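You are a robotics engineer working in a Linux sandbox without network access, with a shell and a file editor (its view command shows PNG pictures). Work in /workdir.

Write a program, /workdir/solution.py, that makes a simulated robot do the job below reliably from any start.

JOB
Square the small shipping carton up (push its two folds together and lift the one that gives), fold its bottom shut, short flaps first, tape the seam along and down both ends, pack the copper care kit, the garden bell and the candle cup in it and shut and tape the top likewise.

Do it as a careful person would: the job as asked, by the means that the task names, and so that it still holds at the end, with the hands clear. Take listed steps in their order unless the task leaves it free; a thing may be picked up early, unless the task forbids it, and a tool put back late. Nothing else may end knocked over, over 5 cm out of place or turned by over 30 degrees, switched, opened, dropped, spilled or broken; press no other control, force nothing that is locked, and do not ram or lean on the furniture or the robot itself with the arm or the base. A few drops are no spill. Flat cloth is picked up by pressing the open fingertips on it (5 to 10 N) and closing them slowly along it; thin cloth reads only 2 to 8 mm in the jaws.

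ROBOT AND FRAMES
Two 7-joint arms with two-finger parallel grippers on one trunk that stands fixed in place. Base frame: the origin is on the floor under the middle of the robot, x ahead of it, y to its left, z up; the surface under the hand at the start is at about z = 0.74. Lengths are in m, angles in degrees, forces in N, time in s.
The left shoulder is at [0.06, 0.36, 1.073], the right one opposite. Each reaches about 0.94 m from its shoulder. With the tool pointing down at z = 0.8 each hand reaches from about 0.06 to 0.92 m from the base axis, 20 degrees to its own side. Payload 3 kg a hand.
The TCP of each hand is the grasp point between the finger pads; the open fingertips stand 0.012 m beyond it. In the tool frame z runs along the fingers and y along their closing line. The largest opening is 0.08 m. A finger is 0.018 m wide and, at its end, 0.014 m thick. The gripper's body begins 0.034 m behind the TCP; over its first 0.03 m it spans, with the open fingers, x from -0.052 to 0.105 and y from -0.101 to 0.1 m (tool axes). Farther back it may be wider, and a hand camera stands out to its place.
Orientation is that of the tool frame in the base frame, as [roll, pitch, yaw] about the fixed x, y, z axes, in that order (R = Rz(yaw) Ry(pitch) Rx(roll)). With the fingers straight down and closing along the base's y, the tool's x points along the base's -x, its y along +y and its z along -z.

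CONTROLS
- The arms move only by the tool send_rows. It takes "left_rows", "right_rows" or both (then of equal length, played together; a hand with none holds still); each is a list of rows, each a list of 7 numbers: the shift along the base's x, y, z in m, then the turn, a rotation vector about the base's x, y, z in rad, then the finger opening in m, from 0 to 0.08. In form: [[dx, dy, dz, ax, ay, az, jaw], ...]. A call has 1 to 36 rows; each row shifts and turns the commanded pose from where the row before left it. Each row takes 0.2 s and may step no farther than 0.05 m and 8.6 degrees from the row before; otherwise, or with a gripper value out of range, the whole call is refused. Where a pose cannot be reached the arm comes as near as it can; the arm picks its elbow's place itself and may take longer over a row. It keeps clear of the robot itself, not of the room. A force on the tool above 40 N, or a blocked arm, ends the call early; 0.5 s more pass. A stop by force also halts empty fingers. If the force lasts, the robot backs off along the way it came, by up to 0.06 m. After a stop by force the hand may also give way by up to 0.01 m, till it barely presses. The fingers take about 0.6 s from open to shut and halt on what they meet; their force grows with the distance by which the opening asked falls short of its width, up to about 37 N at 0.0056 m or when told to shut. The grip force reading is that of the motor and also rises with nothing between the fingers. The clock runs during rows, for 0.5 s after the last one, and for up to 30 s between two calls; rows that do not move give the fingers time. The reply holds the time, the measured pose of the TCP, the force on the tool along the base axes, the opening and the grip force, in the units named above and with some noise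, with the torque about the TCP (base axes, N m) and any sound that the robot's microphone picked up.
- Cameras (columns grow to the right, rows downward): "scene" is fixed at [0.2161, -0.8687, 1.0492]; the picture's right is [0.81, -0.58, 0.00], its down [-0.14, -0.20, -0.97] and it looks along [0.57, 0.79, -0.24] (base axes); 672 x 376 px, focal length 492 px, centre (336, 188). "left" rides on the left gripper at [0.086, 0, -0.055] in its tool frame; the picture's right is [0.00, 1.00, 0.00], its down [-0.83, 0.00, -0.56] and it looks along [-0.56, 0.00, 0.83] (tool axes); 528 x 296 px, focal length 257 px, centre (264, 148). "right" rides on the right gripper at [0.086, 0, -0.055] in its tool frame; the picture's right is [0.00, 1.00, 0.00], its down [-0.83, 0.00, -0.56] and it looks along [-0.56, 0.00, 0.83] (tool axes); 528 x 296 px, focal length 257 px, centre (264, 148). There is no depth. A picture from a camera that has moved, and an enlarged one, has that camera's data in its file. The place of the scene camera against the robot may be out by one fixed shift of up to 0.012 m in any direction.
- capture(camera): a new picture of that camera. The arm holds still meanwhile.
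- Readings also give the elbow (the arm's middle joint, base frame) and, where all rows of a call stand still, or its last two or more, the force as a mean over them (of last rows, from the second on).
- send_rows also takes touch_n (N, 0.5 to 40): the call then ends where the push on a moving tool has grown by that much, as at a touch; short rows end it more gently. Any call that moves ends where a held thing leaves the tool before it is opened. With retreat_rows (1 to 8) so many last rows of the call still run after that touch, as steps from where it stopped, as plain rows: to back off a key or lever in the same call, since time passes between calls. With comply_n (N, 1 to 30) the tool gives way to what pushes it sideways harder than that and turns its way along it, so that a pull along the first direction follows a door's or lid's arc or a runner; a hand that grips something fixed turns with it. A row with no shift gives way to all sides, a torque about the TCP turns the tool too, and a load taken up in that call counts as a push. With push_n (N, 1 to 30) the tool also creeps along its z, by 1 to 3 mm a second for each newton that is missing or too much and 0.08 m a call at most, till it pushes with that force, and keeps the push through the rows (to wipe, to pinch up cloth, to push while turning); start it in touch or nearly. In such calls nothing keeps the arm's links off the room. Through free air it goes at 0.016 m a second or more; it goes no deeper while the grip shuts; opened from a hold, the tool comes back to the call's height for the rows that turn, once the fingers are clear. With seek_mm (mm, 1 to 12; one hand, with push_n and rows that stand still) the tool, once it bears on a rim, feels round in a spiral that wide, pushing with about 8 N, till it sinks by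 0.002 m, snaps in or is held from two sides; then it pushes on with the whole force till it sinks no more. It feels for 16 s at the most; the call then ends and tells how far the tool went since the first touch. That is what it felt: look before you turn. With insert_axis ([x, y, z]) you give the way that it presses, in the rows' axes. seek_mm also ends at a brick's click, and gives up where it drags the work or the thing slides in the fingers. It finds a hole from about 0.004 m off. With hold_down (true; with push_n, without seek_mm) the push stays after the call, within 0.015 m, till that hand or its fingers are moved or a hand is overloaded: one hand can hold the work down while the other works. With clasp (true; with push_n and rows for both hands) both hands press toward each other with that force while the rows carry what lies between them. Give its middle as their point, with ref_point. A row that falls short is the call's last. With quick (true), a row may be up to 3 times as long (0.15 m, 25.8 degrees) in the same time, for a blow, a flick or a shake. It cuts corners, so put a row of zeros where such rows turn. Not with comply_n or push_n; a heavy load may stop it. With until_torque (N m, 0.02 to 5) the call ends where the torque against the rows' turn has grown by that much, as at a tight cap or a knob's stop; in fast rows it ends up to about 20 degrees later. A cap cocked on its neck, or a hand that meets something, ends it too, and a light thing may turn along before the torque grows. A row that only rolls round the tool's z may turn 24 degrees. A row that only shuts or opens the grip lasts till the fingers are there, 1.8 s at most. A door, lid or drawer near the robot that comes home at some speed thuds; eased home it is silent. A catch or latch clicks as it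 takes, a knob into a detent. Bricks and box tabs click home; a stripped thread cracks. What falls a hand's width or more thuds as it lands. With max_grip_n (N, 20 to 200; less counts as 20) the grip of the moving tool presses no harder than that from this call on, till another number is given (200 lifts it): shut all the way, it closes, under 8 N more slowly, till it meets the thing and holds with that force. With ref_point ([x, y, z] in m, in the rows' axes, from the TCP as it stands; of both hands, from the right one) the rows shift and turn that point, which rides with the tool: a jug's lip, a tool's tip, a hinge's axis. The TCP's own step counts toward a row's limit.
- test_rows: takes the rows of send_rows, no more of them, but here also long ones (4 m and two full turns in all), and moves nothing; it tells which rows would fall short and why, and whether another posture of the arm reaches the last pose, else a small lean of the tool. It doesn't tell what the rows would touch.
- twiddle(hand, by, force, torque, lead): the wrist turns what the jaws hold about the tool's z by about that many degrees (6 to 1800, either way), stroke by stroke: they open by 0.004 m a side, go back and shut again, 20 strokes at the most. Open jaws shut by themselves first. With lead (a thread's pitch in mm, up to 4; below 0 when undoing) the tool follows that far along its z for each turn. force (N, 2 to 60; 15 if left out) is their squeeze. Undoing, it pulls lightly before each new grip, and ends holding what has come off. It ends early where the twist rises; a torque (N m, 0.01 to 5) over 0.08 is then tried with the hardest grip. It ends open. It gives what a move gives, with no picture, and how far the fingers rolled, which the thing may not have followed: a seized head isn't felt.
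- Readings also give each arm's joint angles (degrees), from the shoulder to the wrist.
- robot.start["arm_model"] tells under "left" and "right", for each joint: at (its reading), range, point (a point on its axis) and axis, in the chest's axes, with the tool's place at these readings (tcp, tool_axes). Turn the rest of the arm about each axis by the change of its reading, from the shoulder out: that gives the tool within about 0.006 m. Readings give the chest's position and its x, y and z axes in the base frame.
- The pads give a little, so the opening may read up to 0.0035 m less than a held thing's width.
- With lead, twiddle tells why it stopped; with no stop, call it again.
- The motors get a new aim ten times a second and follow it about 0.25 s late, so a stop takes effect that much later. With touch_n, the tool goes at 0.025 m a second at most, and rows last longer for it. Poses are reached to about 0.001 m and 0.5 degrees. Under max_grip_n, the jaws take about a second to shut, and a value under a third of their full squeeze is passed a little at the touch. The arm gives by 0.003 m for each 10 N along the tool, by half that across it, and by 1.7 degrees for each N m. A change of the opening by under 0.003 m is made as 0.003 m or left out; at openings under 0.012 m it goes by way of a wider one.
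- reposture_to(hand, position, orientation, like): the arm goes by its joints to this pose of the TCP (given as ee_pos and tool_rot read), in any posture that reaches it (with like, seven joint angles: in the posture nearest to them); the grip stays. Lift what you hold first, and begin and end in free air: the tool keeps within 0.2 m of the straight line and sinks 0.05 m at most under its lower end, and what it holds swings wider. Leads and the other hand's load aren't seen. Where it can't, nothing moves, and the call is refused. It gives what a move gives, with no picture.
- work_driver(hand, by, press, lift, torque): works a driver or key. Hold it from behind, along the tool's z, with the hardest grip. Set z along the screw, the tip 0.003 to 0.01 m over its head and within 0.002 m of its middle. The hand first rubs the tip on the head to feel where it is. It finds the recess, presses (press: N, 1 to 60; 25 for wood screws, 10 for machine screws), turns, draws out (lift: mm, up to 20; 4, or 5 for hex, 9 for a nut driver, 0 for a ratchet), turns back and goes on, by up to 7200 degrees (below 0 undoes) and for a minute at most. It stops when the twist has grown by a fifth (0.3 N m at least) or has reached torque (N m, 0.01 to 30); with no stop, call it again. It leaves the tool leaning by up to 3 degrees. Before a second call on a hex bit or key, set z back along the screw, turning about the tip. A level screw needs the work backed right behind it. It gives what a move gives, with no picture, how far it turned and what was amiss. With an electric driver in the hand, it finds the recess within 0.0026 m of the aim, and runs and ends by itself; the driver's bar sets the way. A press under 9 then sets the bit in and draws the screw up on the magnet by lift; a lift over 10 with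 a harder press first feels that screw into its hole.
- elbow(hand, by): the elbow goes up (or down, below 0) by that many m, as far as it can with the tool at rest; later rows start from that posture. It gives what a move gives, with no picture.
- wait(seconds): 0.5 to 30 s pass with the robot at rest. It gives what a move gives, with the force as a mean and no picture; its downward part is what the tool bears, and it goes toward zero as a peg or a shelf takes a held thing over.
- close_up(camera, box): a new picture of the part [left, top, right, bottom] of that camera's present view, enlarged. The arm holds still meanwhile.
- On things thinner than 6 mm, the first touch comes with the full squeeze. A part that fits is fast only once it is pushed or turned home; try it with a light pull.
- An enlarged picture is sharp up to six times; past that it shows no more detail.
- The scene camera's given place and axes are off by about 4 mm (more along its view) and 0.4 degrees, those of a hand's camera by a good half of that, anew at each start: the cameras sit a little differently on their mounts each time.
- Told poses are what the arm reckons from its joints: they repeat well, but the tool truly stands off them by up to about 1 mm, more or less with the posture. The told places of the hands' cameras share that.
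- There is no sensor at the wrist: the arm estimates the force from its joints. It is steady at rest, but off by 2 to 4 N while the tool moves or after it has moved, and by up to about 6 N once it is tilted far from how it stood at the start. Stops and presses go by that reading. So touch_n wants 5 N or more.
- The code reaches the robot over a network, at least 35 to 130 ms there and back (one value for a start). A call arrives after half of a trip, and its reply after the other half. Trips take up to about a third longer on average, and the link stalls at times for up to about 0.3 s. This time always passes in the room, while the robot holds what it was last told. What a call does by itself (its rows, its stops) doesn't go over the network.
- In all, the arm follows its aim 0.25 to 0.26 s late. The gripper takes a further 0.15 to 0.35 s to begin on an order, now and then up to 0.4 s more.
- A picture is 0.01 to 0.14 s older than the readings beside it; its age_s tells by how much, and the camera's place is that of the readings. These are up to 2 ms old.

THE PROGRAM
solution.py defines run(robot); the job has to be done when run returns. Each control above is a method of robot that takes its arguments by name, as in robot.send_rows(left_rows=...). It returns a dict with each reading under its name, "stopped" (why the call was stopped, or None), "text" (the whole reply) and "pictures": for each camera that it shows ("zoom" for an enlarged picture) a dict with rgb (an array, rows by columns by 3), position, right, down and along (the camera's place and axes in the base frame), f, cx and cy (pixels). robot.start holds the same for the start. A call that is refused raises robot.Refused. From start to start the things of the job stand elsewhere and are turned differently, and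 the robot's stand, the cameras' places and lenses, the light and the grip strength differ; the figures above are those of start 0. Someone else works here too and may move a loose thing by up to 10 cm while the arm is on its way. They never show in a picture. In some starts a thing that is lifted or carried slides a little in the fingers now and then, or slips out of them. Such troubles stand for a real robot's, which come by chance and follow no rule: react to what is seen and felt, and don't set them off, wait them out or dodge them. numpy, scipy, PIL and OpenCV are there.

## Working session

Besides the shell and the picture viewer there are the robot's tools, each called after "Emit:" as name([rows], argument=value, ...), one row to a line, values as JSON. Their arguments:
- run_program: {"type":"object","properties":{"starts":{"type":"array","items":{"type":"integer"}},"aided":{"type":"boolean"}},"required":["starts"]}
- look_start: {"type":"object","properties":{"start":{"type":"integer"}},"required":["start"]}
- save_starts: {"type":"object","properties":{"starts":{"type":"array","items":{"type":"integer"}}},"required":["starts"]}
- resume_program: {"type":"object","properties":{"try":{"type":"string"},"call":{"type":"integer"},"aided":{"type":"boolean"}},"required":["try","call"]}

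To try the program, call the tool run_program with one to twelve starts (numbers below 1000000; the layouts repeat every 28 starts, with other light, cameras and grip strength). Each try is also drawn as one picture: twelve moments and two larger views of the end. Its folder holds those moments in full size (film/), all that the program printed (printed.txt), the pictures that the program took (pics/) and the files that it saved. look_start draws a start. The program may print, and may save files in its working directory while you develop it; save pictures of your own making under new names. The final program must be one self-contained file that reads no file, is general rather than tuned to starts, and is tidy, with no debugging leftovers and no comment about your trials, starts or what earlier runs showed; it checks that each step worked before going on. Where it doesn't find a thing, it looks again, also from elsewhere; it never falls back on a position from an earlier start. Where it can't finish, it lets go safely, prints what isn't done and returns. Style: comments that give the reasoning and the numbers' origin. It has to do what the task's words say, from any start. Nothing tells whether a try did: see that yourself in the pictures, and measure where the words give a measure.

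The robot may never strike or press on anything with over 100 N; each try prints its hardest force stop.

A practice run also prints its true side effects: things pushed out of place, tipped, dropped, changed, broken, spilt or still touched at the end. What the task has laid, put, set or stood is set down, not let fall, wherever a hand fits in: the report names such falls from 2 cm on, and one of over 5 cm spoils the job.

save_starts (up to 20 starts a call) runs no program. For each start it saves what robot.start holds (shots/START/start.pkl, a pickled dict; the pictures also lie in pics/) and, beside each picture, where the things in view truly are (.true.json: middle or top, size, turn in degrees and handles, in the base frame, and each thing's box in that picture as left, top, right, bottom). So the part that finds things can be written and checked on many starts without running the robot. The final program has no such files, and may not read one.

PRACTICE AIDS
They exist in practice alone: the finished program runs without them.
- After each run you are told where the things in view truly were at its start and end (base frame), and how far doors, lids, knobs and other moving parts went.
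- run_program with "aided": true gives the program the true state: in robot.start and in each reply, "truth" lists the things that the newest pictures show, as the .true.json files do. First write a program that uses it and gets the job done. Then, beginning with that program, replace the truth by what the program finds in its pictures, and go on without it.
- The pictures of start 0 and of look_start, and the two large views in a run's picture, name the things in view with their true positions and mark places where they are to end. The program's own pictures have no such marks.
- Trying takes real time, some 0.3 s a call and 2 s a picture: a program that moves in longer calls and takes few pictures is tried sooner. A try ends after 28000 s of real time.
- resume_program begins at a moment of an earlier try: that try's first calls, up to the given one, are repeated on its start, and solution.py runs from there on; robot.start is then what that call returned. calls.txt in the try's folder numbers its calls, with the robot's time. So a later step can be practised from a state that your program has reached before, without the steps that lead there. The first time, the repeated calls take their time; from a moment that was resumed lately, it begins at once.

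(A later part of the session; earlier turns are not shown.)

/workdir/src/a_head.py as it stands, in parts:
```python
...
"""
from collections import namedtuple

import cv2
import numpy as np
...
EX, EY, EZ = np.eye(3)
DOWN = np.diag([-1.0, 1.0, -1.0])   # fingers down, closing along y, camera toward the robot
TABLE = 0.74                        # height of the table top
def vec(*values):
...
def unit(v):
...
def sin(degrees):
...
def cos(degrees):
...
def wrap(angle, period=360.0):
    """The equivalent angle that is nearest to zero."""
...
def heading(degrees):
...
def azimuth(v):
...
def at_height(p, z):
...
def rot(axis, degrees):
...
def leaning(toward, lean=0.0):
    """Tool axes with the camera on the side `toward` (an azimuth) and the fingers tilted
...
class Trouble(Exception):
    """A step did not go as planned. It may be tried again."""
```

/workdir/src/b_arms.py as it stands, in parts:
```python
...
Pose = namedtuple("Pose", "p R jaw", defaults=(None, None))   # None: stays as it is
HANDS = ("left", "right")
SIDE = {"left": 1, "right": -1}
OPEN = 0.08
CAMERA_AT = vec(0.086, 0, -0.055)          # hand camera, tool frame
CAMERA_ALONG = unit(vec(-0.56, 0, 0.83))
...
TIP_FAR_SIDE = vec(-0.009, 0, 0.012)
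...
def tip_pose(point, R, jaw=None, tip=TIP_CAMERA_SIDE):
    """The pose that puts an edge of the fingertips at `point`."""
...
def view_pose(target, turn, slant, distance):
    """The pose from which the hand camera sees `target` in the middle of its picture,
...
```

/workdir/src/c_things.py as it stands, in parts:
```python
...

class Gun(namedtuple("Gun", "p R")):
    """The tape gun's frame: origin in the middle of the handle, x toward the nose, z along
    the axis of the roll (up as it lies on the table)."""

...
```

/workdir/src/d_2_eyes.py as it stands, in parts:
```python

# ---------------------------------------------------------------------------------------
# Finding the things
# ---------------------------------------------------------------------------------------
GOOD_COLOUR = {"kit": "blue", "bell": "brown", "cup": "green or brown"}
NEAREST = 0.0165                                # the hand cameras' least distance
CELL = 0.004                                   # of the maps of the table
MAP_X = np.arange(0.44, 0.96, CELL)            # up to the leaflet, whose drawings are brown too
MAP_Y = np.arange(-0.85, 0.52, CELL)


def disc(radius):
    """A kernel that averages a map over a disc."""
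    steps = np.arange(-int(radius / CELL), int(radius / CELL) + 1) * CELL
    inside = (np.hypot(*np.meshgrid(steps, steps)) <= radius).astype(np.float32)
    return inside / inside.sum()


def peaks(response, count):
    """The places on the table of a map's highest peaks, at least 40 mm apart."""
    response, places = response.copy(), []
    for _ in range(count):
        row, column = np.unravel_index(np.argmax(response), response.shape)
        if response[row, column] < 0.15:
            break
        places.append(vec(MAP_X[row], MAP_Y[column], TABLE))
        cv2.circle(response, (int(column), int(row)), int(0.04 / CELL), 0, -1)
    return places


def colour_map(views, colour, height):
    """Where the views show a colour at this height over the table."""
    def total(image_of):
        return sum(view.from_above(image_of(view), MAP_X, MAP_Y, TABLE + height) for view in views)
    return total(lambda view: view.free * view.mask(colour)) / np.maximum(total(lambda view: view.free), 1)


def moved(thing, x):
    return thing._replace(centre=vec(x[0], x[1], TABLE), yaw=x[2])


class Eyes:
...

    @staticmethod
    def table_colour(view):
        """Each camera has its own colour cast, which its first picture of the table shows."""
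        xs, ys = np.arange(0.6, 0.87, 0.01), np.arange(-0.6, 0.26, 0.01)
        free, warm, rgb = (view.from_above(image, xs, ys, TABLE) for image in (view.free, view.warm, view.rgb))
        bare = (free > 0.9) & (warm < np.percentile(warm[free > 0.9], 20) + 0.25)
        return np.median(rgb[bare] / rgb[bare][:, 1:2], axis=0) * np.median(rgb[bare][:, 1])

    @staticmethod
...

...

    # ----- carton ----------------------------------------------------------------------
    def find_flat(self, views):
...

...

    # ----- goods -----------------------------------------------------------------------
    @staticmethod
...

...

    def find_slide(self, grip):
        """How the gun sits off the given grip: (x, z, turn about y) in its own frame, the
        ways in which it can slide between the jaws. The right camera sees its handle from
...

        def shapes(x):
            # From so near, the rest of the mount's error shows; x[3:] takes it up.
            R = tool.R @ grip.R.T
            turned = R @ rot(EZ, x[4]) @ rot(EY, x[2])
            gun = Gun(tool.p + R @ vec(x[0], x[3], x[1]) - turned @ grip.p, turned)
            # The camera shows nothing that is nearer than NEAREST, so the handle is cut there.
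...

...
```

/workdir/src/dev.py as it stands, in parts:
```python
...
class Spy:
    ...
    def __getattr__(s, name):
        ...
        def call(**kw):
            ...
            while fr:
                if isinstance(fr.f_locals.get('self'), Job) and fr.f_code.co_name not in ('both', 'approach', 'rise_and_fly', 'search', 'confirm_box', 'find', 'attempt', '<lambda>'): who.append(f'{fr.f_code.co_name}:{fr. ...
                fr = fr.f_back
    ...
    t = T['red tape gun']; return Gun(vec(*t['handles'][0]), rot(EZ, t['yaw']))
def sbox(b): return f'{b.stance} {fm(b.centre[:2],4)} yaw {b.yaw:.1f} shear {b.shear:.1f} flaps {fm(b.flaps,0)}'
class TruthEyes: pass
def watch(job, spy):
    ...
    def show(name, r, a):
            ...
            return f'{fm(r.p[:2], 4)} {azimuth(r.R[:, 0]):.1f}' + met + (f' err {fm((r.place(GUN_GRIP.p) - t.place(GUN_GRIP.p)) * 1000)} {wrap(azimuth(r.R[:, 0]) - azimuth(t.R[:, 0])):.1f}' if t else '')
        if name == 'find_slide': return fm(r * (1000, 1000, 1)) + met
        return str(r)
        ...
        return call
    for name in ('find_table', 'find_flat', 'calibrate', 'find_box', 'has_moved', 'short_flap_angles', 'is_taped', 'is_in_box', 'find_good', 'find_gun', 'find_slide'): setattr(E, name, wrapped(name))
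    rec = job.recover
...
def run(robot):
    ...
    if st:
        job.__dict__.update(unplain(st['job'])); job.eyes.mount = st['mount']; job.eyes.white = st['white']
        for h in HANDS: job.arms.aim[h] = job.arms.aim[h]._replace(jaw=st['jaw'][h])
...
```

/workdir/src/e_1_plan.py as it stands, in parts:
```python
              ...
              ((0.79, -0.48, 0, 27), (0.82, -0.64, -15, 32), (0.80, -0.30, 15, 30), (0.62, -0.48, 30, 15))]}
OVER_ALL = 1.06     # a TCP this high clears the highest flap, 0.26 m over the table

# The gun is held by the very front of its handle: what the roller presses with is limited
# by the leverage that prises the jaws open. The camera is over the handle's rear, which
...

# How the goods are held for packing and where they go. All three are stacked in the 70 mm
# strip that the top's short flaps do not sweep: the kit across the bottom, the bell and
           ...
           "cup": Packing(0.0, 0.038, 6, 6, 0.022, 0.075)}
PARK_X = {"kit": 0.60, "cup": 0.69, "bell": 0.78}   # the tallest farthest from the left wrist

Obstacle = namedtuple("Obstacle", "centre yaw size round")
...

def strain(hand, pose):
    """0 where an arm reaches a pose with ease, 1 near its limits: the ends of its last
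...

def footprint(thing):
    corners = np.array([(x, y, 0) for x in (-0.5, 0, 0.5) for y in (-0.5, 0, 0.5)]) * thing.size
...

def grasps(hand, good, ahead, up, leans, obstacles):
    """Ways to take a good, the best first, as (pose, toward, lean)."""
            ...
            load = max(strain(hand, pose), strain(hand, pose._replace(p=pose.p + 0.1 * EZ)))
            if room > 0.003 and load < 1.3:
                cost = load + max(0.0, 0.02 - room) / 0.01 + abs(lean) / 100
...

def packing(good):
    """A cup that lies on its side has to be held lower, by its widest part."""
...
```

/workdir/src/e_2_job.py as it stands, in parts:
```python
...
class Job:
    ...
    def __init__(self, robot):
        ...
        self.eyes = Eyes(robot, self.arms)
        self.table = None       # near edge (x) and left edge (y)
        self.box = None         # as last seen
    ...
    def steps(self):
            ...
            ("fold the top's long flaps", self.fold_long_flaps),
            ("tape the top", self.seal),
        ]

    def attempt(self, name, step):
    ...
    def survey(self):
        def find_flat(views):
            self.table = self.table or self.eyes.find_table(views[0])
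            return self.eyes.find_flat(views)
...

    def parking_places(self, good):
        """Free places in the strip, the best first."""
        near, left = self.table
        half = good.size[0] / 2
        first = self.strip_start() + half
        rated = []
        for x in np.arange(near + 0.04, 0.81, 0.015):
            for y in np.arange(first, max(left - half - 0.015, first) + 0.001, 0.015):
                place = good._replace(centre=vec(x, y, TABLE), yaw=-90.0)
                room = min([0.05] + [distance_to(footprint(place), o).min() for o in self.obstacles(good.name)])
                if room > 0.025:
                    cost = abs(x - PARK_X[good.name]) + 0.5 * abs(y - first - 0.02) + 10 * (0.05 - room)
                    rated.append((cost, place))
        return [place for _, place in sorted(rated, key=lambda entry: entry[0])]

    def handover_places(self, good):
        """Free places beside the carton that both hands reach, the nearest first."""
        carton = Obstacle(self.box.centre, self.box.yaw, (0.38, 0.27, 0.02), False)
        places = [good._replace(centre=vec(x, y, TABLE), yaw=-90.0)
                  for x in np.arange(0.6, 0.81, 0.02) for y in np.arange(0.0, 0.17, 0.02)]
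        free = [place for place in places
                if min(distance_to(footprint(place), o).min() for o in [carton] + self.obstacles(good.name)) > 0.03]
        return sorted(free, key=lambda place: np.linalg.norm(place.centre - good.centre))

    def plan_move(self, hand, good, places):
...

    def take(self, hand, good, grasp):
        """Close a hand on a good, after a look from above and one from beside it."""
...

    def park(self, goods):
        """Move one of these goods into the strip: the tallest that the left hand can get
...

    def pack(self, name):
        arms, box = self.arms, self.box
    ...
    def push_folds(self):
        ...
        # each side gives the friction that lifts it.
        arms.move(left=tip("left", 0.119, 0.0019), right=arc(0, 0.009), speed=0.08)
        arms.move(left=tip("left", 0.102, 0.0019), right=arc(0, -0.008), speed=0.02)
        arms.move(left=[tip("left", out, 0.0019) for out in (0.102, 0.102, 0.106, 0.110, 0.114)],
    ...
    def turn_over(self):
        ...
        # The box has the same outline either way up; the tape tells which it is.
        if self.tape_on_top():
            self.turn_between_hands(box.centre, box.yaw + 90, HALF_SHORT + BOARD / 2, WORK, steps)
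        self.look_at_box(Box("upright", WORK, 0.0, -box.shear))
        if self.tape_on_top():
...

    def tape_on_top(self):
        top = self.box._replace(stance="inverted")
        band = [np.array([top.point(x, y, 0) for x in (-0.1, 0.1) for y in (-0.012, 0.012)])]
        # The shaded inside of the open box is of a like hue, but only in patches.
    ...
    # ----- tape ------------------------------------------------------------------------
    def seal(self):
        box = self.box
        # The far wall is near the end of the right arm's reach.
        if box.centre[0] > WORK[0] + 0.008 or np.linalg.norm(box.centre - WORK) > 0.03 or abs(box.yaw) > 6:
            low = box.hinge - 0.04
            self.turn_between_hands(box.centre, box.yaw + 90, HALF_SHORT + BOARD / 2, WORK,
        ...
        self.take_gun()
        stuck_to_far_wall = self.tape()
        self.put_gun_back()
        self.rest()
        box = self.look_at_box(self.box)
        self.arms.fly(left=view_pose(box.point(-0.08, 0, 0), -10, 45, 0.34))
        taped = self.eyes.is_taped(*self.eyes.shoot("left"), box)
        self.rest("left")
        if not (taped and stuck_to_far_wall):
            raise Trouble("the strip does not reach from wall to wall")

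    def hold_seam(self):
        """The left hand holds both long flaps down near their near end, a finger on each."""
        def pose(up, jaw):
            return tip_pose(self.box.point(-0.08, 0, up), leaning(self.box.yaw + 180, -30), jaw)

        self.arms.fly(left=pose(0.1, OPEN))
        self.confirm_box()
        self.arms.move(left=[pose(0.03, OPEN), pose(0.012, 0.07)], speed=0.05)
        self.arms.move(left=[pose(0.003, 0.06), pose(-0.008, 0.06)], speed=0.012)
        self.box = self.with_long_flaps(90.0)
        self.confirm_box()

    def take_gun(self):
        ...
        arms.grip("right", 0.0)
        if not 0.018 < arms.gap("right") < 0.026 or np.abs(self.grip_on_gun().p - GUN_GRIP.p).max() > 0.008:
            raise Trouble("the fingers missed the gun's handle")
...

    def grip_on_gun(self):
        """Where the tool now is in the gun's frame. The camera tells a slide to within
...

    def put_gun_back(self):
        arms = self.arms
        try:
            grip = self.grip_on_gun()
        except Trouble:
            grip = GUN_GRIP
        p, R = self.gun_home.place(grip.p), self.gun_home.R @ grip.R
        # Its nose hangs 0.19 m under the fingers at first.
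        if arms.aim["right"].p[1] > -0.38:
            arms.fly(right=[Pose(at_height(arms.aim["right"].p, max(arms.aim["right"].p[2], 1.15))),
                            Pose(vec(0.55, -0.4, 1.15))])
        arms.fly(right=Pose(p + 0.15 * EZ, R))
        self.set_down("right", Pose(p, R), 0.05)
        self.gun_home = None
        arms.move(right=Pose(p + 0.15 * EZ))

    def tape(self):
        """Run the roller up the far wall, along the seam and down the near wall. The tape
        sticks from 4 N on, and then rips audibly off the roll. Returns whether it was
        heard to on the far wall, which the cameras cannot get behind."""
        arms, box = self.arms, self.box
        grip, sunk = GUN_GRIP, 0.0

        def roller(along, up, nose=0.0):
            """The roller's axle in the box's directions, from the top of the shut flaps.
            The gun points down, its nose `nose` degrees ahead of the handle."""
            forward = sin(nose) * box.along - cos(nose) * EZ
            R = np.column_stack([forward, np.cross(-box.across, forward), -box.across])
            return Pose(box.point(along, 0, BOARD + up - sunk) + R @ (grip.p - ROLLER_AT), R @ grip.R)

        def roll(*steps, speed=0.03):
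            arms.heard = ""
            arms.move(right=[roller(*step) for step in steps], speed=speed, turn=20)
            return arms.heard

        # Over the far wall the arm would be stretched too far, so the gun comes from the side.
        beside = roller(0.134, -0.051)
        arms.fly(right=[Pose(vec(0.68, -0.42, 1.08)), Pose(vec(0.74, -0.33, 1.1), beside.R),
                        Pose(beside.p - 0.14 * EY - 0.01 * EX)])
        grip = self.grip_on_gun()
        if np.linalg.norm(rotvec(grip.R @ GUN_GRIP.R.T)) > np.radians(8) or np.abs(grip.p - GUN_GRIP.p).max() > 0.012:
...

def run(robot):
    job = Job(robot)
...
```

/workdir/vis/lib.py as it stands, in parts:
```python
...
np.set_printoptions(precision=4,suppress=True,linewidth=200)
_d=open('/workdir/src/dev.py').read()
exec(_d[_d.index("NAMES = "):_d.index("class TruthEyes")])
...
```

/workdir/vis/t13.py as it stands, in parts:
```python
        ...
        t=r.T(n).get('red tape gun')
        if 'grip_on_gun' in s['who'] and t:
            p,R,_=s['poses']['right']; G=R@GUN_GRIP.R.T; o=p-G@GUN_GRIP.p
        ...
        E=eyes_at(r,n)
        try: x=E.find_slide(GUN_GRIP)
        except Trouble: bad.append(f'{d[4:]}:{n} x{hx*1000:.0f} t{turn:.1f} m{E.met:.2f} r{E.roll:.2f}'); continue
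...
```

```bash
cd /workdir && cp -r src src_071 && python3 - <<'E'
import re
def sub(f,a,b):
    s=open(f).read(); assert s.count(a)==1,(f,a[:60],s.count(a)); open(f,'w').write(s.replace(a,b))
def between(f,a,z,b):
    s=open(f).read(); i=s.index(a); j=s.index(z,i); open(f,'w').write(s[:i]+b+s[j:])
J='src/e_2_job.py'; P='src/e_1_plan.py'; E='src/d_2_eyes.py'; B='src/b_arms.py'
sub(B,'OPEN = 0.08\n','SHOULDER = {hand: vec(0.06, 0.36 * SIDE[hand], 1.073) for hand in HANDS}\nOPEN = 0.08\n')
sub(P,'''PARK_X = {"kit": 0.60, "cup": 0.69, "bell": 0.78}   # the tallest farthest from the left wrist
''','''# The goods wait in a row, with room for a finger between them; by preference in this
# order, which has the tallest one farthest from the left wrist.
SLOTS = {"kit": 0.60, "cup": 0.69, "bell": 0.78}
NEAR = 0.72         # this far from its shoulder a hand still takes things in any direction
''')
between(P,'def strain(hand, pose):','def footprint','''def outward(hand, p):
    """The level way from a shoulder to a point."""
    return at_height(p - SHOULDER[hand], 0)


def strain(hand, pose):
    """0 where an arm reaches a pose with ease, 1 near its limits (from the arm model):
    0.715 m from the shoulder to the wrist, which is 0.207 m behind the TCP and 0.088 m off
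    the tool's axis; the ends of the last joint; and the end of the one before it, which
    lets the fingers lean outward by 30 degrees at 0.55 m and by 45 degrees at 0.65 m."""
    to_shoulder = SHOULDER[hand] - (pose.p - 0.207 * pose.R[:, 2])
    axial = to_shoulder @ pose.R[:, 2]
    stretch = np.hypot(axial, np.linalg.norm(to_shoulder - axial * pose.R[:, 2]) - 0.088)
    twist = SIDE[hand] * swing_twist(hand, pose.R)[1]
    out = outward(hand, pose.p)
    bend = np.degrees(np.arcsin(unit(out) @ pose.R[:, 2])) - 150 * (np.linalg.norm(out) - 0.55)
    return max(0.0, (stretch - 0.64) / 0.055, (twist - 75) / 25, (-190 - twist) / 30, (bend - 20) / 10)


''')
sub(P,'load < 1.3','load < 1.4')
sub(P,'''def grasps(hand, good''','''def room_around(good, obstacles):
    return min([0.05] + [distance_to(footprint(good), obstacle).min() for obstacle in obstacles])


def grasps(hand, good''')
sub(P,'''def packing(good):''','''def transfers(hand, good, places, obstacles):
    """Ways to bring a good to one of the places, the best first, as (grasp, goal).
    A good at the very end of the reach is taken with the tips of the fingers."""
    usual = grasps(hand, good, 0.0, 0.024, (0, 10, 20, 30, 40), obstacles)
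    utmost = grasps(hand, good, 0.016 - good.size[0] / 2, packing(good).up, (45,), obstacles)
    for grasp, toward, lean in usual[:8] + utmost[:3]:
        turns = (0, -30, 30, -60, 60, -90, 90) if good.round else (wrap(-90 - toward), wrap(90 - toward))
        for place in places:
            for turn in sorted(turns, key=abs):
                goal = Pose(place.centre + rot(EZ, turn) @ (grasp.p - good.centre), leaning(toward + turn, lean))
                if strain(hand, goal) < 0.9 and clearance(goal, obstacles) > 0.008:
                    yield grasp, goal
                    break


def packing(good):''')
sub('src/a_head.py','from collections import namedtuple\n','from collections import namedtuple\nfrom itertools import islice\n')
between(J,'    def parking_places(self, good):','    def take(self','''    def parking_places(self, good):
        """Free places in the strip, the best first."""
        half = good.size[0] / 2
        first = self.strip_start() + half
        rated = []
        for x in SLOTS.values():
            for y in np.arange(first, max(self.left_edge - half - 0.015, first) + 0.001, 0.015):
                place = good._replace(centre=vec(x, y, TABLE), yaw=-90.0)
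                room = room_around(place, self.obstacles(good.name))
                if room > 0.025 and self.packing_grasp(place):
                    cost = abs(x - SLOTS[good.name]) + 0.5 * abs(y - first - 0.02) + 10 * (0.05 - room)
                    rated.append((cost, place))
        return [place for _, place in sorted(rated, key=lambda entry: entry[0])]

    def nearer_places(self, good):
        """Free places beside the carton that the left hand reaches well, the nearest first."""
        obstacles = self.obstacles(good.name) + [Obstacle(self.box.centre, self.box.yaw, (0.38, 0.27, 0.02), False)]
        places = [good._replace(centre=vec(x, y, TABLE), yaw=-90.0)
                  for x in np.arange(0.6, 0.79, 0.02) for y in np.arange(0.0, self.left_edge - 0.06, 0.02)]
        free = [place for place in places if room_around(place, obstacles) > 0.03 and
                np.linalg.norm(outward("left", place.centre)) < NEAR - 0.01]
        return sorted(free, key=lambda place: np.linalg.norm(place.centre - good.centre))[:20]

''')
between(J,'    def park(self, goods):','    def pack(self','''    def transfer(self, hand, good, places):
        """Bring a good to one of the places. Returns whether there was a way to."""
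        arms = self.arms
        for grasp, goal in islice(transfers(hand, good, places, self.obstacles(good.name)), 40):
            # 0.07 m lifts its foot over the other goods.
            way = [Pose(p + up * EZ, R) for (p, R, _), heights in
                   ((grasp, (0.1, 0, 0.07)), (goal, (0.07, 0, 0.1))) for up in heights]
            if arms.can_fly(hand, way):
                self.take(hand, good, grasp)
                arms.move(speed=0.08, **{hand: arms.shifted(hand, 0.07 * EZ)})
                arms.fly(speed=0.15, **{hand: way[3]})
                self.set_down(hand, goal)
                return True
        return False

    def drag(self, hand, good):
        """Press on a good and draw it 7 cm nearer. Returns whether there was a way to."""
        out = azimuth(outward(hand, good.centre))
        for swerve in (0, 30, -30, 60, -60):
            goal = good._replace(centre=good.centre - 0.07 * heading(out + swerve))
            # The arm gives by 3 mm for 10 N.
            way = [tip_pose(place.centre + (good.size[2] + up) * EZ, leaning(out, 45), 0.01, TIP_FAR_SIDE)
                   for place, up in ((good, 0.08), (good, 0.012), (good, -0.0025), (goal, -0.0025), (goal, 0.08))]
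            if room_around(goal, self.obstacles(good.name)) > 0.015 and self.arms.can_fly(hand, way):
                self.arms.fly(**{hand: way[:2]})
                self.arms.move(speed=0.02, **{hand: way[2:4]})
                self.arms.move(speed=0.1, **{hand: way[4]})
                return True
        return False

    def park(self, waiting):
        """Make one move toward parking these goods, by the first means that works."""
        far = [good for good in waiting if np.linalg.norm(outward("left", good.centre)) > NEAR]
        between_slots = [good for good in self.goods.values()
                         if min(abs(good.centre[0] - x) for x in SLOTS.values()) > 0.012]
        if (any(self.transfer("left", good, self.parking_places(good)) for good in waiting) or
                any(self.transfer("left", good, self.nearer_places(good)) for good in far)):
            return
        if far:
            self.rise_and_fly(left=LEFT_ASIDE)
            if any(self.transfer("right", good, self.nearer_places(good)) for good in far):
                return self.rest("right")
        # Only the kit is flat enough to be dragged without tipping.
        for hand in HANDS:
            if any(self.drag(hand, good) for good in far if good.name == "kit"):
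                return self.rest(hand)
        if not any(self.transfer("left", good, self.parking_places(good)) for good in between_slots):
            raise Trouble("there is no way to move the goods aside")

    def park_goods(self):
        for _ in range(9):
            self.look_at_goods(self.goods)
            waiting = [good for good in self.goods.values() if not self.is_parked(good)]
            if not waiting:
                return
            self.park(sorted(waiting, key=lambda good: -good.size[2]))
        raise Trouble("the goods are still in the way")

''')
sub(P,'OVER_ALL = 1.06 ','LEFT_ASIDE = Pose(vec(0.5, 0.48, 1.15), DOWN)      # out of the right arm\'s way\nOVER_ALL = 1.06 ')
sub(J,'self.table = None       # near edge (x) and left edge (y)','self.left_edge = None   # of the table (y)')
sub(J,'self.table = self.table or self.eyes.find_table(views[0])','self.left_edge = self.left_edge or self.eyes.find_left_edge(views[0])')
between(E,'    @staticmethod\n    def find_table','    # ----- carton','''    @staticmethod
    def find_left_edge(view):
        """The y at which the pale table top drops into the dark."""
        ys = np.arange(0.56, 0.2, -0.002)
        brightness = view.from_above(np.exp(view.light), np.arange(0.58, 0.86, 0.005), ys, TABLE)
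        return ys[3:-3][np.argmax(np.median(brightness[:, 6:] - brightness[:, :-6], axis=0))]

''')
sub('src/dev.py',"'find_table'","'find_left_edge'")
sub(E,'MAP_X = np.arange(0.44, 0.96, CELL) ','MAP_X = np.arange(0.44, 0.98, CELL) ')
# push_folds
sub(J,'''        arms.move(left=tip("left", 0.119, 0.0019), right=arc(0, 0.009), speed=0.08)
''','''        arms.move(left=tip("left", 0.119, 0.009), right=arc(0, 0.009, 0.007), speed=0.08)
        arms.move(left=tip("left", 0.119, 0.0019), right=arc(0, 0.009), speed=0.012)
''')
E
cat tools/lay.py | head -20; ls shots | wc -l
```

```text
import json,glob,numpy as np
def lay(i):
    T={}
    for f in glob.glob(f'/workdir/shots/{i}/pics/000_*.true.json'):
        d=json.load(open(f)); d=d if isinstance(d,list) else d.get('things',d)
        for t in d: T[t['name'].replace('small shipping carton','c').strip()]=t
    return T
if __name__=='__main__':
  names=set()
  for i in range(28):
    T=lay(i); names|=set(T)
    f=lambda k:('%5.2f %5.2f %4d'%(*T[k]['centre'][:2],T[k]['yaw'])) if k in T else ' '*16
    print('%2d'%i,'|'.join(f(k) for k in ('c','copper care kit','garden bell','candle cup','red tape gun','carton leaflet')))
  print([n for n in names if not n.startswith('c ')])
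  for i in (12,17,18,19,25,4,7):
    T=lay(i); print(i,[(k,t['centre'],t.get('size'),t.get('yaw')) for k,t in T.items() if not k.startswith('c ') and k not in ('c','copper care kit','garden bell','candle cup','red tape gun')])
28
```

```bash
cd /workdir && python3 tools/lay.py | head -28; grep -h find_table runs/06[89]*/log.txt runs/07[01]*/log.txt | wc -l; for d in runs/06[89]* runs/07[01]*; do echo -n "${d#*start}:$(grep -m1 find_table $d/log.txt | grep -oE '0\.[0-9]{1,3}' | tr '\n' ',') "; done
```

```text
 0  0.71 -0.27  -80| 0.60 -0.06  -92| 0.69  0.04   49| 0.77 -0.06  167|                |                
 1  0.72 -0.19  -94| 0.64  0.14 -134| 0.64  0.01 -126| 0.81  0.14 -129|                |                
 2  0.74 -0.17  -90| 0.69  0.12   26| 0.78  0.12  -76| 0.81  0.21  146|                |                
 3  0.72 -0.22  -64| 0.75  0.05  -32| 0.87  0.02  -12| 0.71  0.17  -45|                |                
 4  0.74 -0.12  -90| 0.68  0.08 -103| 0.88  0.15 -125| 0.78  0.28 -101| 0.77 -0.56   10|                
 5  0.70 -0.11  -67| 0.73  0.30  -64| 0.74  0.08    8| 0.61  0.14  120| 0.75 -0.54   19| 1.00 -0.10  -78
 6  0.75 -0.16  -90| 0.72  0.04   18| 0.84  0.06 -103| 0.73  0.15  -70|                |                
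 7  0.76 -0.19  -91| 0.80  0.23  109| 0.78  0.04  -12| 0.70  0.25   57|                |                
 8  0.69 -0.15  -74| 0.80  0.21  -37| 0.85  0.04 -115| 0.67  0.24  140|                |                
 9  0.75 -0.16 -107| 0.67  0.11   24| 0.77  0.01  107| 0.55  0.14 -154| 0.72 -0.56   10|                
10  0.70 -0.21  -99| 0.60  0.01   36| 0.70 -0.02   57| 0.63  0.20   98| 0.72 -0.61   10|                
11  0.73 -0.10  -97| 0.81  0.12   89| 0.70  0.18  130| 0.59  0.12  153| 0.70 -0.53   17|                
12  0.70 -0.21  -81| 0.68  0.16  168| 0.75  0.00  -21| 0.82  0.15 -133|                |                
13  0.69 -0.19  -65| 0.89  0.17  173| 0.72  0.05  139| 0.67  0.18  -45|                |                
14  0.70 -0.17 -103| 0.68  0.09   22| 0.78  0.03 -163| 0.57  0.00 -108| 0.70 -0.65   17|                
15  0.72 -0.17 -113| 0.70  0.07 -130| 0.88 -0.04   36| 0.66  0.20  -12|                |                
16  0.73 -0.26 -106| 0.60  0.09 -166| 0.65 -0.05  115| 0.73  0.20 -156| 0.72 -0.66   10|                
17  0.65 -0.18  -97| 0.73  0.09    4| 0.69 -0.01   62| 0.72  0.19 -130|                |                
18  0.68 -0.17  -73| 0.65  0.03 -173| 0.77  0.15    9| 0.81  0.06  147|                |                
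19  0.69 -0.07  -90| 0.69  0.22  -10| 0.59  0.17   28| 0.82  0.25  115| 0.72 -0.51   10| 1.03 -0.15  -90
20  0.69 -0.07  -90| 0.71  0.34   86| 0.83  0.20  -48| 0.55  0.23 -122|                |                
21  0.69 -0.04  -77| 0.77  0.20 -148| 0.89  0.26  164| 0.64  0.16  141|                |                
22  0.72 -0.12  -84| 0.81  0.21  -77| 0.65  0.04  -82| 0.61  0.19 -146| 0.70 -0.46   11|                
23  0.69 -0.11  -94| 0.82  0.08  144| 0.76  0.33  106| 0.71  0.13 -168|                |                
24  0.74 -0.12  -90| 0.70  0.26  138| 0.73  0.13  176| 0.86  0.17 -140|                |                
25                 | 0.64  0.10  114| 0.79  0.04  -24| 0.78  0.18   85|                |                
26  0.72 -0.27  -90| 0.60  0.01    9| 0.71  0.05  152| 0.71 -0.08  115| 0.71 -0.68   -7|                
27  0.67 -0.14  -74| 0.67  0.14  -35| 0.82  0.07   56| 0.90  0.20  -89|                |                
29
13:0.556,0.349, 0:0.508,0.301, 17:0.504,0.301, 5:0.558,0.447, 9:0.506,0.401, 1:0.508,0.401, 10:0.51,0.349, 11:0.506,0.401, 12:0.554,0.351, 14:0.506,0.299, 15:0.504,0.295, 2:0.552,0.347, 3:0.554,0.347, 4:0.554,0.395, 6:0.556,0.351, 7:0.556,0.389, 8:0.556,0.349, 15:0.504,0.295, 16:0.504,0.297, 18:0.504,0.349, 19:0.512,0.449, 20:0.504,0.447, 21:0.51,0.453, 23:0.556,0.449, 24:0.55,0.397, 26:0.51,0.297, 27:0.558,0.399, 6:0.556,0.351, 7:0.556,0.389, 
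```

```bash
cd /workdir && cat > vis/t19.py <<'E'
exec(open('/workdir/vis/lib.py').read())
from lay import lay
from collections import Counter
LEFT={13:.35,0:.3,17:.3,5:.45,9:.4,1:.4,10:.35,11:.4,12:.35,14:.3,15:.3,2:.35,3:.35,4:.4,6:.35,7:.39,8:.35,16:.3,18:.35,19:.45,20:.45,21:.45,23:.45,24:.4,26:.3,27:.4,22:.45,25:.35}
class FA:
    def can_fly(s,hand,way): return all(strain(hand,p)<1.33 for p in way)
    def move(s,**k): pass
    def fly(s,**k): pass
    def shifted(s,*a): return None
class SJ(Job):
    def __init__(s,goods,left,sq,box,rng,pm):
        s.arms=FA(); s.goods=goods; s.left_edge=left; s.squaring_y=sq; s.box=box; s.held={}; s.moves=[]; s.rng=rng; s.pm=pm; s.shift=''
    def look_at_goods(s,n): pass
    def rise_and_fly(s,**k): pass
    def rest(s,*h): pass
    def take(s,hand,good,grasp):
        if s.pm and s.rng.random()<0.5:
            for _ in range(50):
                g=good._replace(centre=good.centre+s.rng.uniform(.05,.1)*heading(s.rng.uniform(0,360)),yaw=good.yaw+s.rng.uniform(-25,25))
                fl=Obstacle(s.box.centre,s.box.yaw,(0.37,0.26,0.02),False)
                if room_around(g,s.obstacles(g.name)+[fl])>0.01 and g.centre[1]<s.left_edge-0.04 and g.centre[0]>0.56 and min(np.linalg.norm(outward(h,g.centre)) for h in HANDS)<0.9:
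                    s.goods[g.name]=g; s.pm=0; s.shift=g.name; raise Trouble('moved')
        s.t=(good,grasp)
    def set_down(s,hand,goal):
        good,grasp=s.t; T=goal.R@grasp.R.T
        s.goods[good.name]=good._replace(centre=at_height(goal.p+T@(good.centre-grasp.p),TABLE)+np.r_[s.rng.normal(0,0.003,2),0],yaw=good.yaw+azimuth(T[:,0])); s.moves.append(hand[0]+good.name[0])
    def drag(s,hand,good):
        f=s.arms.move
        def mv(speed,**k):
            w=k[hand]
            if isinstance(w,list): s.goods['kit']=good._replace(centre=good.centre+w[1].p-w[0].p); s.moves.append('DRAG')
        s.arms.move=mv
        try: return Job.drag(s,hand,good)
        finally: s.arms.move=f
rng=np.random.default_rng(int(sys.argv[2]) if len(sys.argv)>2 else 0); C=Counter(); t0=time.time()
for rep in range(int(sys.argv[1])):
  for i in range(28):
    T=lay(i); goods={n:true_good(T,n) for n in SIZE}
    box=true_flat(T) if 'c' in T else Box('lying',vec(.7,-.25,TABLE),90.,FLAT_SHEAR)
    sq={22:-0.012,19:-0.06,11:-0.07,5:-0.08,27:-0.05}.get(i,-0.11)
    J=SJ(goods,LEFT[i],sq,box,rng,rep>0); err=None
    for tr in range(3):
        try: J.park_goods(); err=None; break
        except Trouble as e: err=str(e)
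    C[len(J.moves) if not err else 'fail']+=1
    if rep==0 or err or len(J.moves)>4 or 'DRAG' in J.moves: print(rep,i,J.shift,' '.join(J.moves),err or '',*[f'{n} {fm(g.centre[:2],2)} {wrap(g.yaw,180):.0f}' for n,g in J.goods.items()] if err or len(J.moves)>4 else '')
print(C,time.time()-t0)
E
python3 vis/t19.py 6
```

```text
0 0  lb lc lk 
0 1  lb lc lk 
0 2  lb lk 
0 3  lb lk 
0 4  lb lk 
0 5  lb lc 
0 6  lb lc lk 
0 7  lb 
0 8  lb lk 
0 9  lb lc lk 
0 10  lb lc lk 
0 11  lb lc lk 
0 12  lb lc lk 
0 13  lb lk 
0 14  lb lc lk 
0 15  lk rb lb 
0 16  lb lc lk 
0 17  lb lk lc lk 
0 18  lb lc lk 
0 19  lb 
0 20   
0 21  lc 
0 22  lb lc lk 
0 23  lc lk 
0 24  lb lc 
0 25  lb lk 
0 26  lb lc lk 
0 27  lb lc lk 
1 23 kit lc DRAG lk 
4 22 kit lb lc DRAG DRAG lk  kit (0.60 0.36) 90 bell (0.78 0.34) 0 cup (0.69 0.26) 0
5 13 kit lb DRAG lk 
5 23 kit lc DRAG DRAG lk 
Counter({3: 81, 2: 53, 1: 18, 4: 8, 0: 7, 5: 1}) 56.091272592544556
```

```bash
cd /workdir && (python3 vis/t19.py 25 1 | tail -n +29 > /tmp/t19.txt 2>&1 &) ; python3 - <<'E'
import re
def sub(f,a,b):
    s=open(f).read(); assert s.count(a)==1,(f,a[:60],s.count(a)); open(f,'w').write(s.replace(a,b))
def between(f,a,z,b):
    s=open(f).read(); i=s.index(a); j=s.index(z,i); open(f,'w').write(s[:i]+b+s[j:])
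J='src/e_2_job.py'; P='src/e_1_plan.py'; E='src/d_2_eyes.py'; B='src/b_arms.py'
between(E,'    @staticmethod\n    def is_taped','    # ----- goods','''    @staticmethod
    def is_taped(view, box, end):
        """Whether there is tape on both sides of the seam, from the middle of the box to
        its far (1) or near (-1) end, and 30 mm down the wall there."""
        def covered(places):
            pixels = view.project(np.array([[box.point(*place) for place in places]]))
            return np.mean(sample(view.mask("orange"), pixels) > 0.5) > 0.85

        wall = end * (HALF_LONG + BOARD / 2)
        return all(covered([(end * along, across, BOARD) for along in np.arange(0, 0.106, 0.005)]) and
                   covered([(wall, across, up) for up in np.arange(-0.03, -0.007, 0.002)])
                   for across in (-0.008, 0.008))

''')
sub(E,'def find_slide(self, grip):','def find_slide(self):')
sub(E,'''        """How the gun sits off the given grip: (x, z''','''        """How the gun sits off GUN_GRIP: (x, z''')
sub(E,'R = tool.R @ grip.R.T','R = tool.R @ GUN_GRIP.R.T')
sub(E,'turned @ grip.p, turned','turned @ GUN_GRIP.p, turned')
s=open(P).read(); i=s.index('# The gun is held by the very front'); j=s.index('# How the goods are held'); blk=s[i:j]; open(P,'w').write(s[:i]+s[j:])
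sub('src/c_things.py','''

class Gun(''','\n'+blk.rstrip('\n')+'''


def slid_grip(slide):
    """GUN_GRIP after the gun has slid in the jaws by (x, z, turn about y)."""
    back = rot(EY, -slide[2])
    return Pose(GUN_GRIP.p - back @ vec(slide[0], 0, slide[1]), back @ GUN_GRIP.R)


class Gun(''')
sub(J,'''            ("tape the top", self.seal),
''','''            ("tape the top", self.seal),
            ("put the tape gun back", self.tidy_gun),
''')
sub(J,'if self.tape_on_top():\n            self.turn_between','if self.tape_on_top(box):\n            self.turn_between')
sub(J,'''        if self.tape_on_top():
            self.box = self.box._replace(stance="inverted", flaps=(90.0,) * 4)
''','''        unturned = self.box._replace(stance="inverted", flaps=(90.0,) * 4)
        if self.tape_on_top(unturned):
            self.box = unturned
''')
sub(J,'''    def tape_on_top(self):
        top = self.box._replace(stance="inverted")
        band = [np.array([top.point(''','''    def tape_on_top(self, box):
        band = [np.array([box.point(''')
sub(J,'if self.tape_on_top(box):','if self.tape_on_top(box._replace(stance="inverted")):')
sub(J,'''    def seal(self):
        box = self.box
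''','''    def seal(self):
        box = self.box
        if self.tape_on_top(box) and self.is_sealed():      # by an earlier attempt
            return
''')
between(J,'        stuck_to_far_wall = self.tape()','    def hold_seam','''        self.tape()
        self.put_gun_back()
        self.rest()
        self.look_at_box(self.box)
        if not self.is_sealed():
            raise Trouble("the strip does not reach from wall to wall")

    def is_sealed(self):
        """Each hand looks at one end. To get behind the far wall, the right one turns its
        camera outward and looks back between its fingers."""
        box = self.box
        for hand, end, pose in (("left", -1, view_pose(box.point(-0.08, 0, 0), -10, 45, 0.34)),
                                ("right", 1, Pose(box.point(0.13, -0.02, 0.09), leaning(box.yaw, 22)))):
            self.arms.fly(**{hand: [Pose(pose.p + 0.05 * EZ, pose.R), pose]})
            taped = self.eyes.is_taped(*self.eyes.shoot(hand), box, end)
            self.rest(hand)
            if not taped:
                return False
        return True

''')
sub(J,'np.abs(self.grip_on_gun().p - GUN_GRIP.p).max() > 0.008','np.abs(self.eyes.find_slide()[:2]).max() > 0.008')
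between(J,'    def grip_on_gun(self):','def run(robot)','''    def put_gun_back(self):
        arms, home = self.arms, self.gun_home
        try:
            grip = slid_grip(self.eyes.find_slide())
        except Trouble:
            grip = GUN_GRIP
        p, R = home.place(grip.p), home.R @ grip.R
        # Its nose hangs 0.19 m under the fingers at first.
        if arms.aim["right"].p[1] > -0.38:
            arms.fly(right=[Pose(at_height(arms.aim["right"].p, max(arms.aim["right"].p[2], 1.15))),
                            Pose(vec(0.55, -0.4, 1.15))])
        arms.fly(right=Pose(p + 0.15 * EZ, R))
        self.set_down("right", Pose(p, R), 0.05)
        arms.move(right=Pose(p + 0.15 * EZ))
        gun = self.search(self.eyes.find_gun, "right")
        if np.linalg.norm(gun.place(ROLL_AT) - home.place(ROLL_AT)) < 0.025 and gun.R[:, 0] @ home.R[:, 0] > cos(15):
            self.gun_home = None

    def tidy_gun(self):
        """Needed only if the gun has slipped or slid on its way back."""
        if self.gun_home:
            self.take_gun()
            self.put_gun_back()
            self.rest("right")
        if self.gun_home:
            raise Trouble("the gun does not lie where it lay")

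    def tape(self):
        """Run the roller up the far wall, along the seam and down the near wall."""
        roller = Roller(self.arms, self.eyes, self.box)
        roller.come_beside()
        try:
            self.tape_far_wall(roller)
            self.tape_seam(roller)
            self.tape_near_wall(roller)
        except Trouble:
            roller.leave()
            raise
        self.arms.move(left=self.arms.shifted("left", vec(0, 0.05, 0.06)))
        self.rest("left")

    @staticmethod
    def tape_far_wall(roller):
        """The roller meets the wall at 0.126 m, and the gun gives by 2 mm for each newton.
        The tape sticks from 4 N on, and is then heard to rip off the roll."""
        for deeper in (0.0, 0.0, 0.004):
            roller.roll((0.134, -0.051), speed=0.1)
            if roller.follow_slide():
                roller.roll((0.134, -0.051))
            if "rip" in roller.roll((0.112 - deeper, -0.051, -5), speed=0.02):
                break
        else:
            raise Trouble("the tape does not stick to the far wall")
        # The push has to keep growing, for jaws that were prised open do not spring back.
        roller.roll((0.104 - deeper, -0.004, -6))
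        # The roller is lifted over the edge, where it would catch; the tape bridges the gap.
        roller.roll((0.108, 0.006, -5), (0.108, 0.016, -2))
        roller.follow_slide()

    def tape_seam(self, roller):
        arms, box = self.arms, self.box
        roller.roll((0.102, 0.015))
        roller.press((0.1, 0.006), 9)
        roller.roll((0.02, 0.006))
        # The tape now holds the far half, and the left hand moves out of the gun's lane.
        beside = leaning(box.yaw + 90, -40)
        arms.move(left=arms.shifted("left", vec(-0.03, 0, 0.05)))
        arms.fly(left=[arms.shifted("left", 0.1 * EY), tip_pose(box.point(0.02, 0.06, 0.035), beside, 0.06)])
        arms.move(left=tip_pose(box.point(0.02, 0.06, 0.008), beside), speed=0.05)
        arms.move(left=tip_pose(box.point(0.02, 0.06, -0.0075), beside), speed=0.012)
        if roller.follow_slide():
            roller.roll((0.01, 0.006))
        roller.roll((-0.108, 0.006))

    @staticmethod
    def tape_near_wall(roller):
        # Round the edge the gun swings until it points at the wall, clear of the edge.
        roller.roll((-0.122, 0.007, 15), (-0.131, 0.0, 35), (-0.132, -0.01, 60), (-0.131, -0.016, 82))
        roller.follow_slide()
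        roller.roll((-0.118, -0.016, 82), speed=0.015)
        roller.roll((-0.117, -0.046, 82))
        # Backing off pulls the tape over the blade.
        roller.roll((-0.135, -0.046, 70), (-0.15, -0.046, 45), (-0.19, -0.046, 25), (-0.21, 0.0, 10), (-0.2, 0.07, 10),
                    speed=0.08)


''')
open('src/e_1b_roller.py','w').write('''

# ---------------------------------------------------------------------------------------
# Guiding the tape gun
# ---------------------------------------------------------------------------------------
class Roller:
    """Moves the gun in the right hand by its roller. A place is (along, up, nose): the
    roller's axle over the seam, in the box's directions and from the top of the shut
    flaps, with the gun pointing down but its nose `nose` degrees ahead of its handle."""

    def __init__(self, arms, eyes, box):
        self.arms, self.eyes, self.box = arms, eyes, box
        self.slide = np.zeros(3)
        self.sunk = 0.0                      # how much shorter the gun has felt than it is
        self.place = 0.134, -0.051           # 8 mm off the far wall, at the strip's foot

    def pose(self, along, up, nose=0.0):
        box, grip = self.box, slid_grip(self.slide)
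        forward = sin(nose) * box.along - cos(nose) * EZ
        R = np.column_stack([forward, np.cross(-box.across, forward), -box.across])
        return Pose(box.point(along, 0, BOARD + up) + self.sunk * forward + R @ (grip.p - ROLLER_AT), R @ grip.R)

    def come_beside(self):
        """Over the far wall the arm would be stretched too far, so the gun comes from the side."""
        p, R, _ = self.pose(*self.place)
        self.arms.fly(right=[Pose(vec(0.68, -0.42, 1.08)), Pose(vec(0.74, -0.33, 1.1), R), Pose(p - vec(0.01, 0.14, 0))])
        self.follow_slide()

    def roll(self, *places, speed=0.03):
        """Returns what was heard on the way."""
        self.arms.heard, self.place = "", places[-1]
        self.arms.move(right=[self.pose(*place) for place in places], speed=speed, turn=20)
        return self.arms.heard

    def press(self, place, newtons):
        """Set the roller on the flaps, which with the arm give by 0.4 mm for each newton."""
        free = self.arms.force("right")[2]
        for _ in range(4):
            self.roll(place, speed=0.015)
            missing = newtons - (self.arms.force("right")[2] - free)
            if abs(missing) < 3:
                return
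            self.sunk += missing / 2500
        raise Trouble("the roller does not bear on the flaps as it should")

    def follow_slide(self):
        """Look whether the gun has slid in the jaws, and allow for it from now on: 4 degrees
        would put the tape 12 mm off the seam. Changes within the camera's error are left out.
        Returns whether there was a change."""
        seen = self.eyes.find_slide()
        if (np.abs(seen) > (0.015, 0.012, 11)).any():
            raise Trouble("the gun has slid too far in the fingers")
        changed = np.abs(seen - self.slide) > (0.005, 0.0025, 1.3)
        if changed[0]:
            self.sunk = 0.0
        # A shift across the handle and a turn look much alike, so they go together.
        self.slide = np.where([changed[0], changed[1:].any(), changed[1:].any()], seen, self.slide)
        return changed.any()

    def leave(self):
        """Off the box and away to the right, which cuts the tape while the box is still held."""
        along, up = self.place[:2]
        away = 0.03 * EZ if abs(along) < 0.11 and up > 0 else 0.02 * np.sign(along) * self.box.along
        p = self.arms.pose("right").p
        self.arms.move(right=[Pose(p + away), Pose(p + away - vec(0.02, 0.17, 0))], speed=0.08)
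''')
E
sed -i "s/'grip_on_gun' in s\['who'\]/('grip_on_gun' in s['who'] or 'follow_slide' in s['who'])/; s/find_slide(GUN_GRIP)/find_slide()/" vis/t13.py
sed -i "s/isinstance(fr.f_locals.get('self'), Job)/isinstance(fr.f_locals.get('self'), (Job, Roller)) or fr.f_code.co_name.startswith('tape_')/; s/if isinstance(fr.f_locals.get('self'), (Job, Roller)) or fr.f_code.co_name.startswith('tape_') and/if (isinstance(fr.f_locals.get('self'), (Job, Roller)) or fr.f_code.co_name.startswith('tape_')) and/; s/('both', 'approach'/('roll', 'both', 'approach'/" src/dev.py
sed -i "s/        if name == 'find_slide': return fm(r \* (1000, 1000, 1)) + met/        if name == 'find_slide': return fm(r * (1000, 1000, 1)) + met + true_slide(job, T)/" src/dev.py
python3 - <<'E'
s=open('/workdir/src/dev.py').read()
s=s.replace("def sbox(b)","""def true_slide(job, T):
    t = T.get('red tape gun')
    if not t: return ''
    p, R, _ = job.arms.pose('right'); G = R @ GUN_GRIP.R.T; o = p - G @ GUN_GRIP.p
    H = G.T @ (vec(*t['handles'][0]) - o); C = G.T @ (vec(*t['centre']) - o)
    return ' true ' + fm((H[0] * 1000, (H[2] + (C[2] - H[2]) * 0.062 / (C[0] - H[0])) * 1000, np.degrees((H[2] - C[2]) / (C[0] - H[0]))))
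def sbox(b)""")
s=s.replace("job.__dict__.update(unplain(st['job']));","job.__dict__.update(unplain(st['job'])); job.left_edge = job.left_edge or job.table[1];")
open('/workdir/src/dev.py','w').write(s)
E
ls src; python3 tools/build.py from=071_start26:6 stop=7 T
```

```text
a_head.py
b_arms.py
c_things.py
d_1_views.py
d_2_eyes.py
dev.py
e_1_plan.py
e_1b_roller.py
e_2_job.py
resume 071_start26 call 142
```

Emit:
resume_program(try="071_start26", call=142, aided=true)

```text
start 26: the program ran to its end; ended at 829 s after 329 calls; force stops 0; side effects: none; picture: runs/077_start26/film.png
truly, at the start (base frame, m): small shipping carton middle [0.722, -0.269, 0.742], turned -90.0 degrees; copper care kit middle [0.605, 0.007, 0.756], turned 9.0 degrees; small shipping carton inside top [0.672, -0.269, 0.818], turned -90.0 degrees; garden bell middle [0.713, 0.052, 0.765], turned 152.0 degrees; candle cup middle [0.714, -0.079, 0.759], turned 115.0 degrees; small shipping carton back bottom flap middle [0.627, -0.418, 0.751], turned to 0.0 degrees (shut 90.0, open 0.0); small shipping carton front bottom flap middle [0.628, -0.268, 0.742], turned to 0.0 degrees (shut 90.0, open 0.0); small shipping carton back wall middle [0.721, -0.419, 0.751], turned to 178.0 degrees (shut 90.0, open 0.0); small shipping carton left bottom flap middle [0.632, -0.233, 0.748], turned to 0.0 degrees (shut 90.0, open 0.0); small shipping carton left wall middle [0.722, -0.234, 0.748], turned to 2.0 degrees (shut 90.0, open 0.0); small shipping carton back top flap middle [0.815, -0.419, 0.751], turned to 0.0 degrees (shut 90.0, open 0.0); small shipping carton front top flap middle [0.815, -0.269, 0.742], turned to 0.0 degrees (shut 90.0, open 0.0); small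 shipping carton left top flap middle [0.812, -0.234, 0.748], turned to 0.0 degrees (shut 90.0, open 0.0); red tape gun middle [0.711, -0.682, 0.769], turned -7.0 degrees
truly, at the end (base frame, m): small shipping carton middle [0.685, -0.005, 0.871], turned -177.0 degrees; copper care kit middle [0.581, 0.214, 0.756], turned 90.0 degrees; small shipping carton inside top [0.688, -0.082, 0.921], turned -177.0 degrees; garden bell middle [0.773, 0.193, 0.765], turned 152.0 degrees; candle cup middle [0.673, 0.194, 0.759], turned 114.0 degrees; small shipping carton right bottom flap middle [0.611, -0.087, 0.92], turned to 94.6 degrees (shut 90.0, open 0.0); small shipping carton front bottom flap middle [0.687, -0.044, 0.927], turned to 90.4 degrees (shut 90.0, open 0.0); small shipping carton back bottom flap middle [0.684, -0.121, 0.927], turned to 90.3 degrees (shut 90.0, open 0.0); small shipping carton right wall middle [0.573, -0.087, 0.871], turned to 87.4 degrees (shut 90.0, open 0.0); small shipping carton back wall middle [0.685, -0.159, 0.871], turned to 92.6 degrees (shut 90.0, open 0.0); small shipping carton right top flap middle [0.573, -0.087, 0.782], turned to -0.0 degrees (shut 90.0, open 0.0)
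truly, parts that move: small shipping carton back bottom flap turns from 90 (shut) to 0 (open) degrees: 0 at the start, -4.9 to 90.4 on the way, 90.3 at the end; small shipping carton front bottom flap turns from 90 (shut) to 0 (open) degrees: 0 at the start, 0 to 90.4 on the way, 90.4 at the end; small shipping carton back wall turns from 90 (shut) to 0 (open) degrees: 178 at the start, 49.4 to 178 on the way, 92.6 at the end; small shipping carton left bottom flap turns from 90 (shut) to 0 (open) degrees: 0 at the start, 0 to 159.6 on the way, 94.5 at the end; small shipping carton left wall turns from 90 (shut) to 0 (open) degrees: 2 at the start, 2 to 130.6 on the way, 87.4 at the end; small shipping carton back top flap turns from 90 (shut) to 0 (open) degrees: 0 at the start, -0.2 to 2.4 on the way, 0.7 at the end; small shipping carton front top flap turns from 90 (shut) to 0 (open) degrees: 0 at the start, -0.2 to 1.8 on the way, 1.8 at the end; small shipping carton left top flap turns from 90 (shut) to 0 (open) degrees: 0 at the start, 0 to 0 on the way, -0 at the end
Trying to tape the bottom: the strip does not reach from wall to wall
Trying to tape the bottom: stopped in row 9 (right hand): the held thing left the tool; the commanded pose is now the measured one
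Trying to tape the bottom: the strip does not reach from wall to wall
Trying to tape the bottom: the strip does not reach from wall to wall
Trying to tape the bottom: the strip does not reach from wall to wall
FAILED 6 tape the bottom call 471 RuntimeError('gave up')
```

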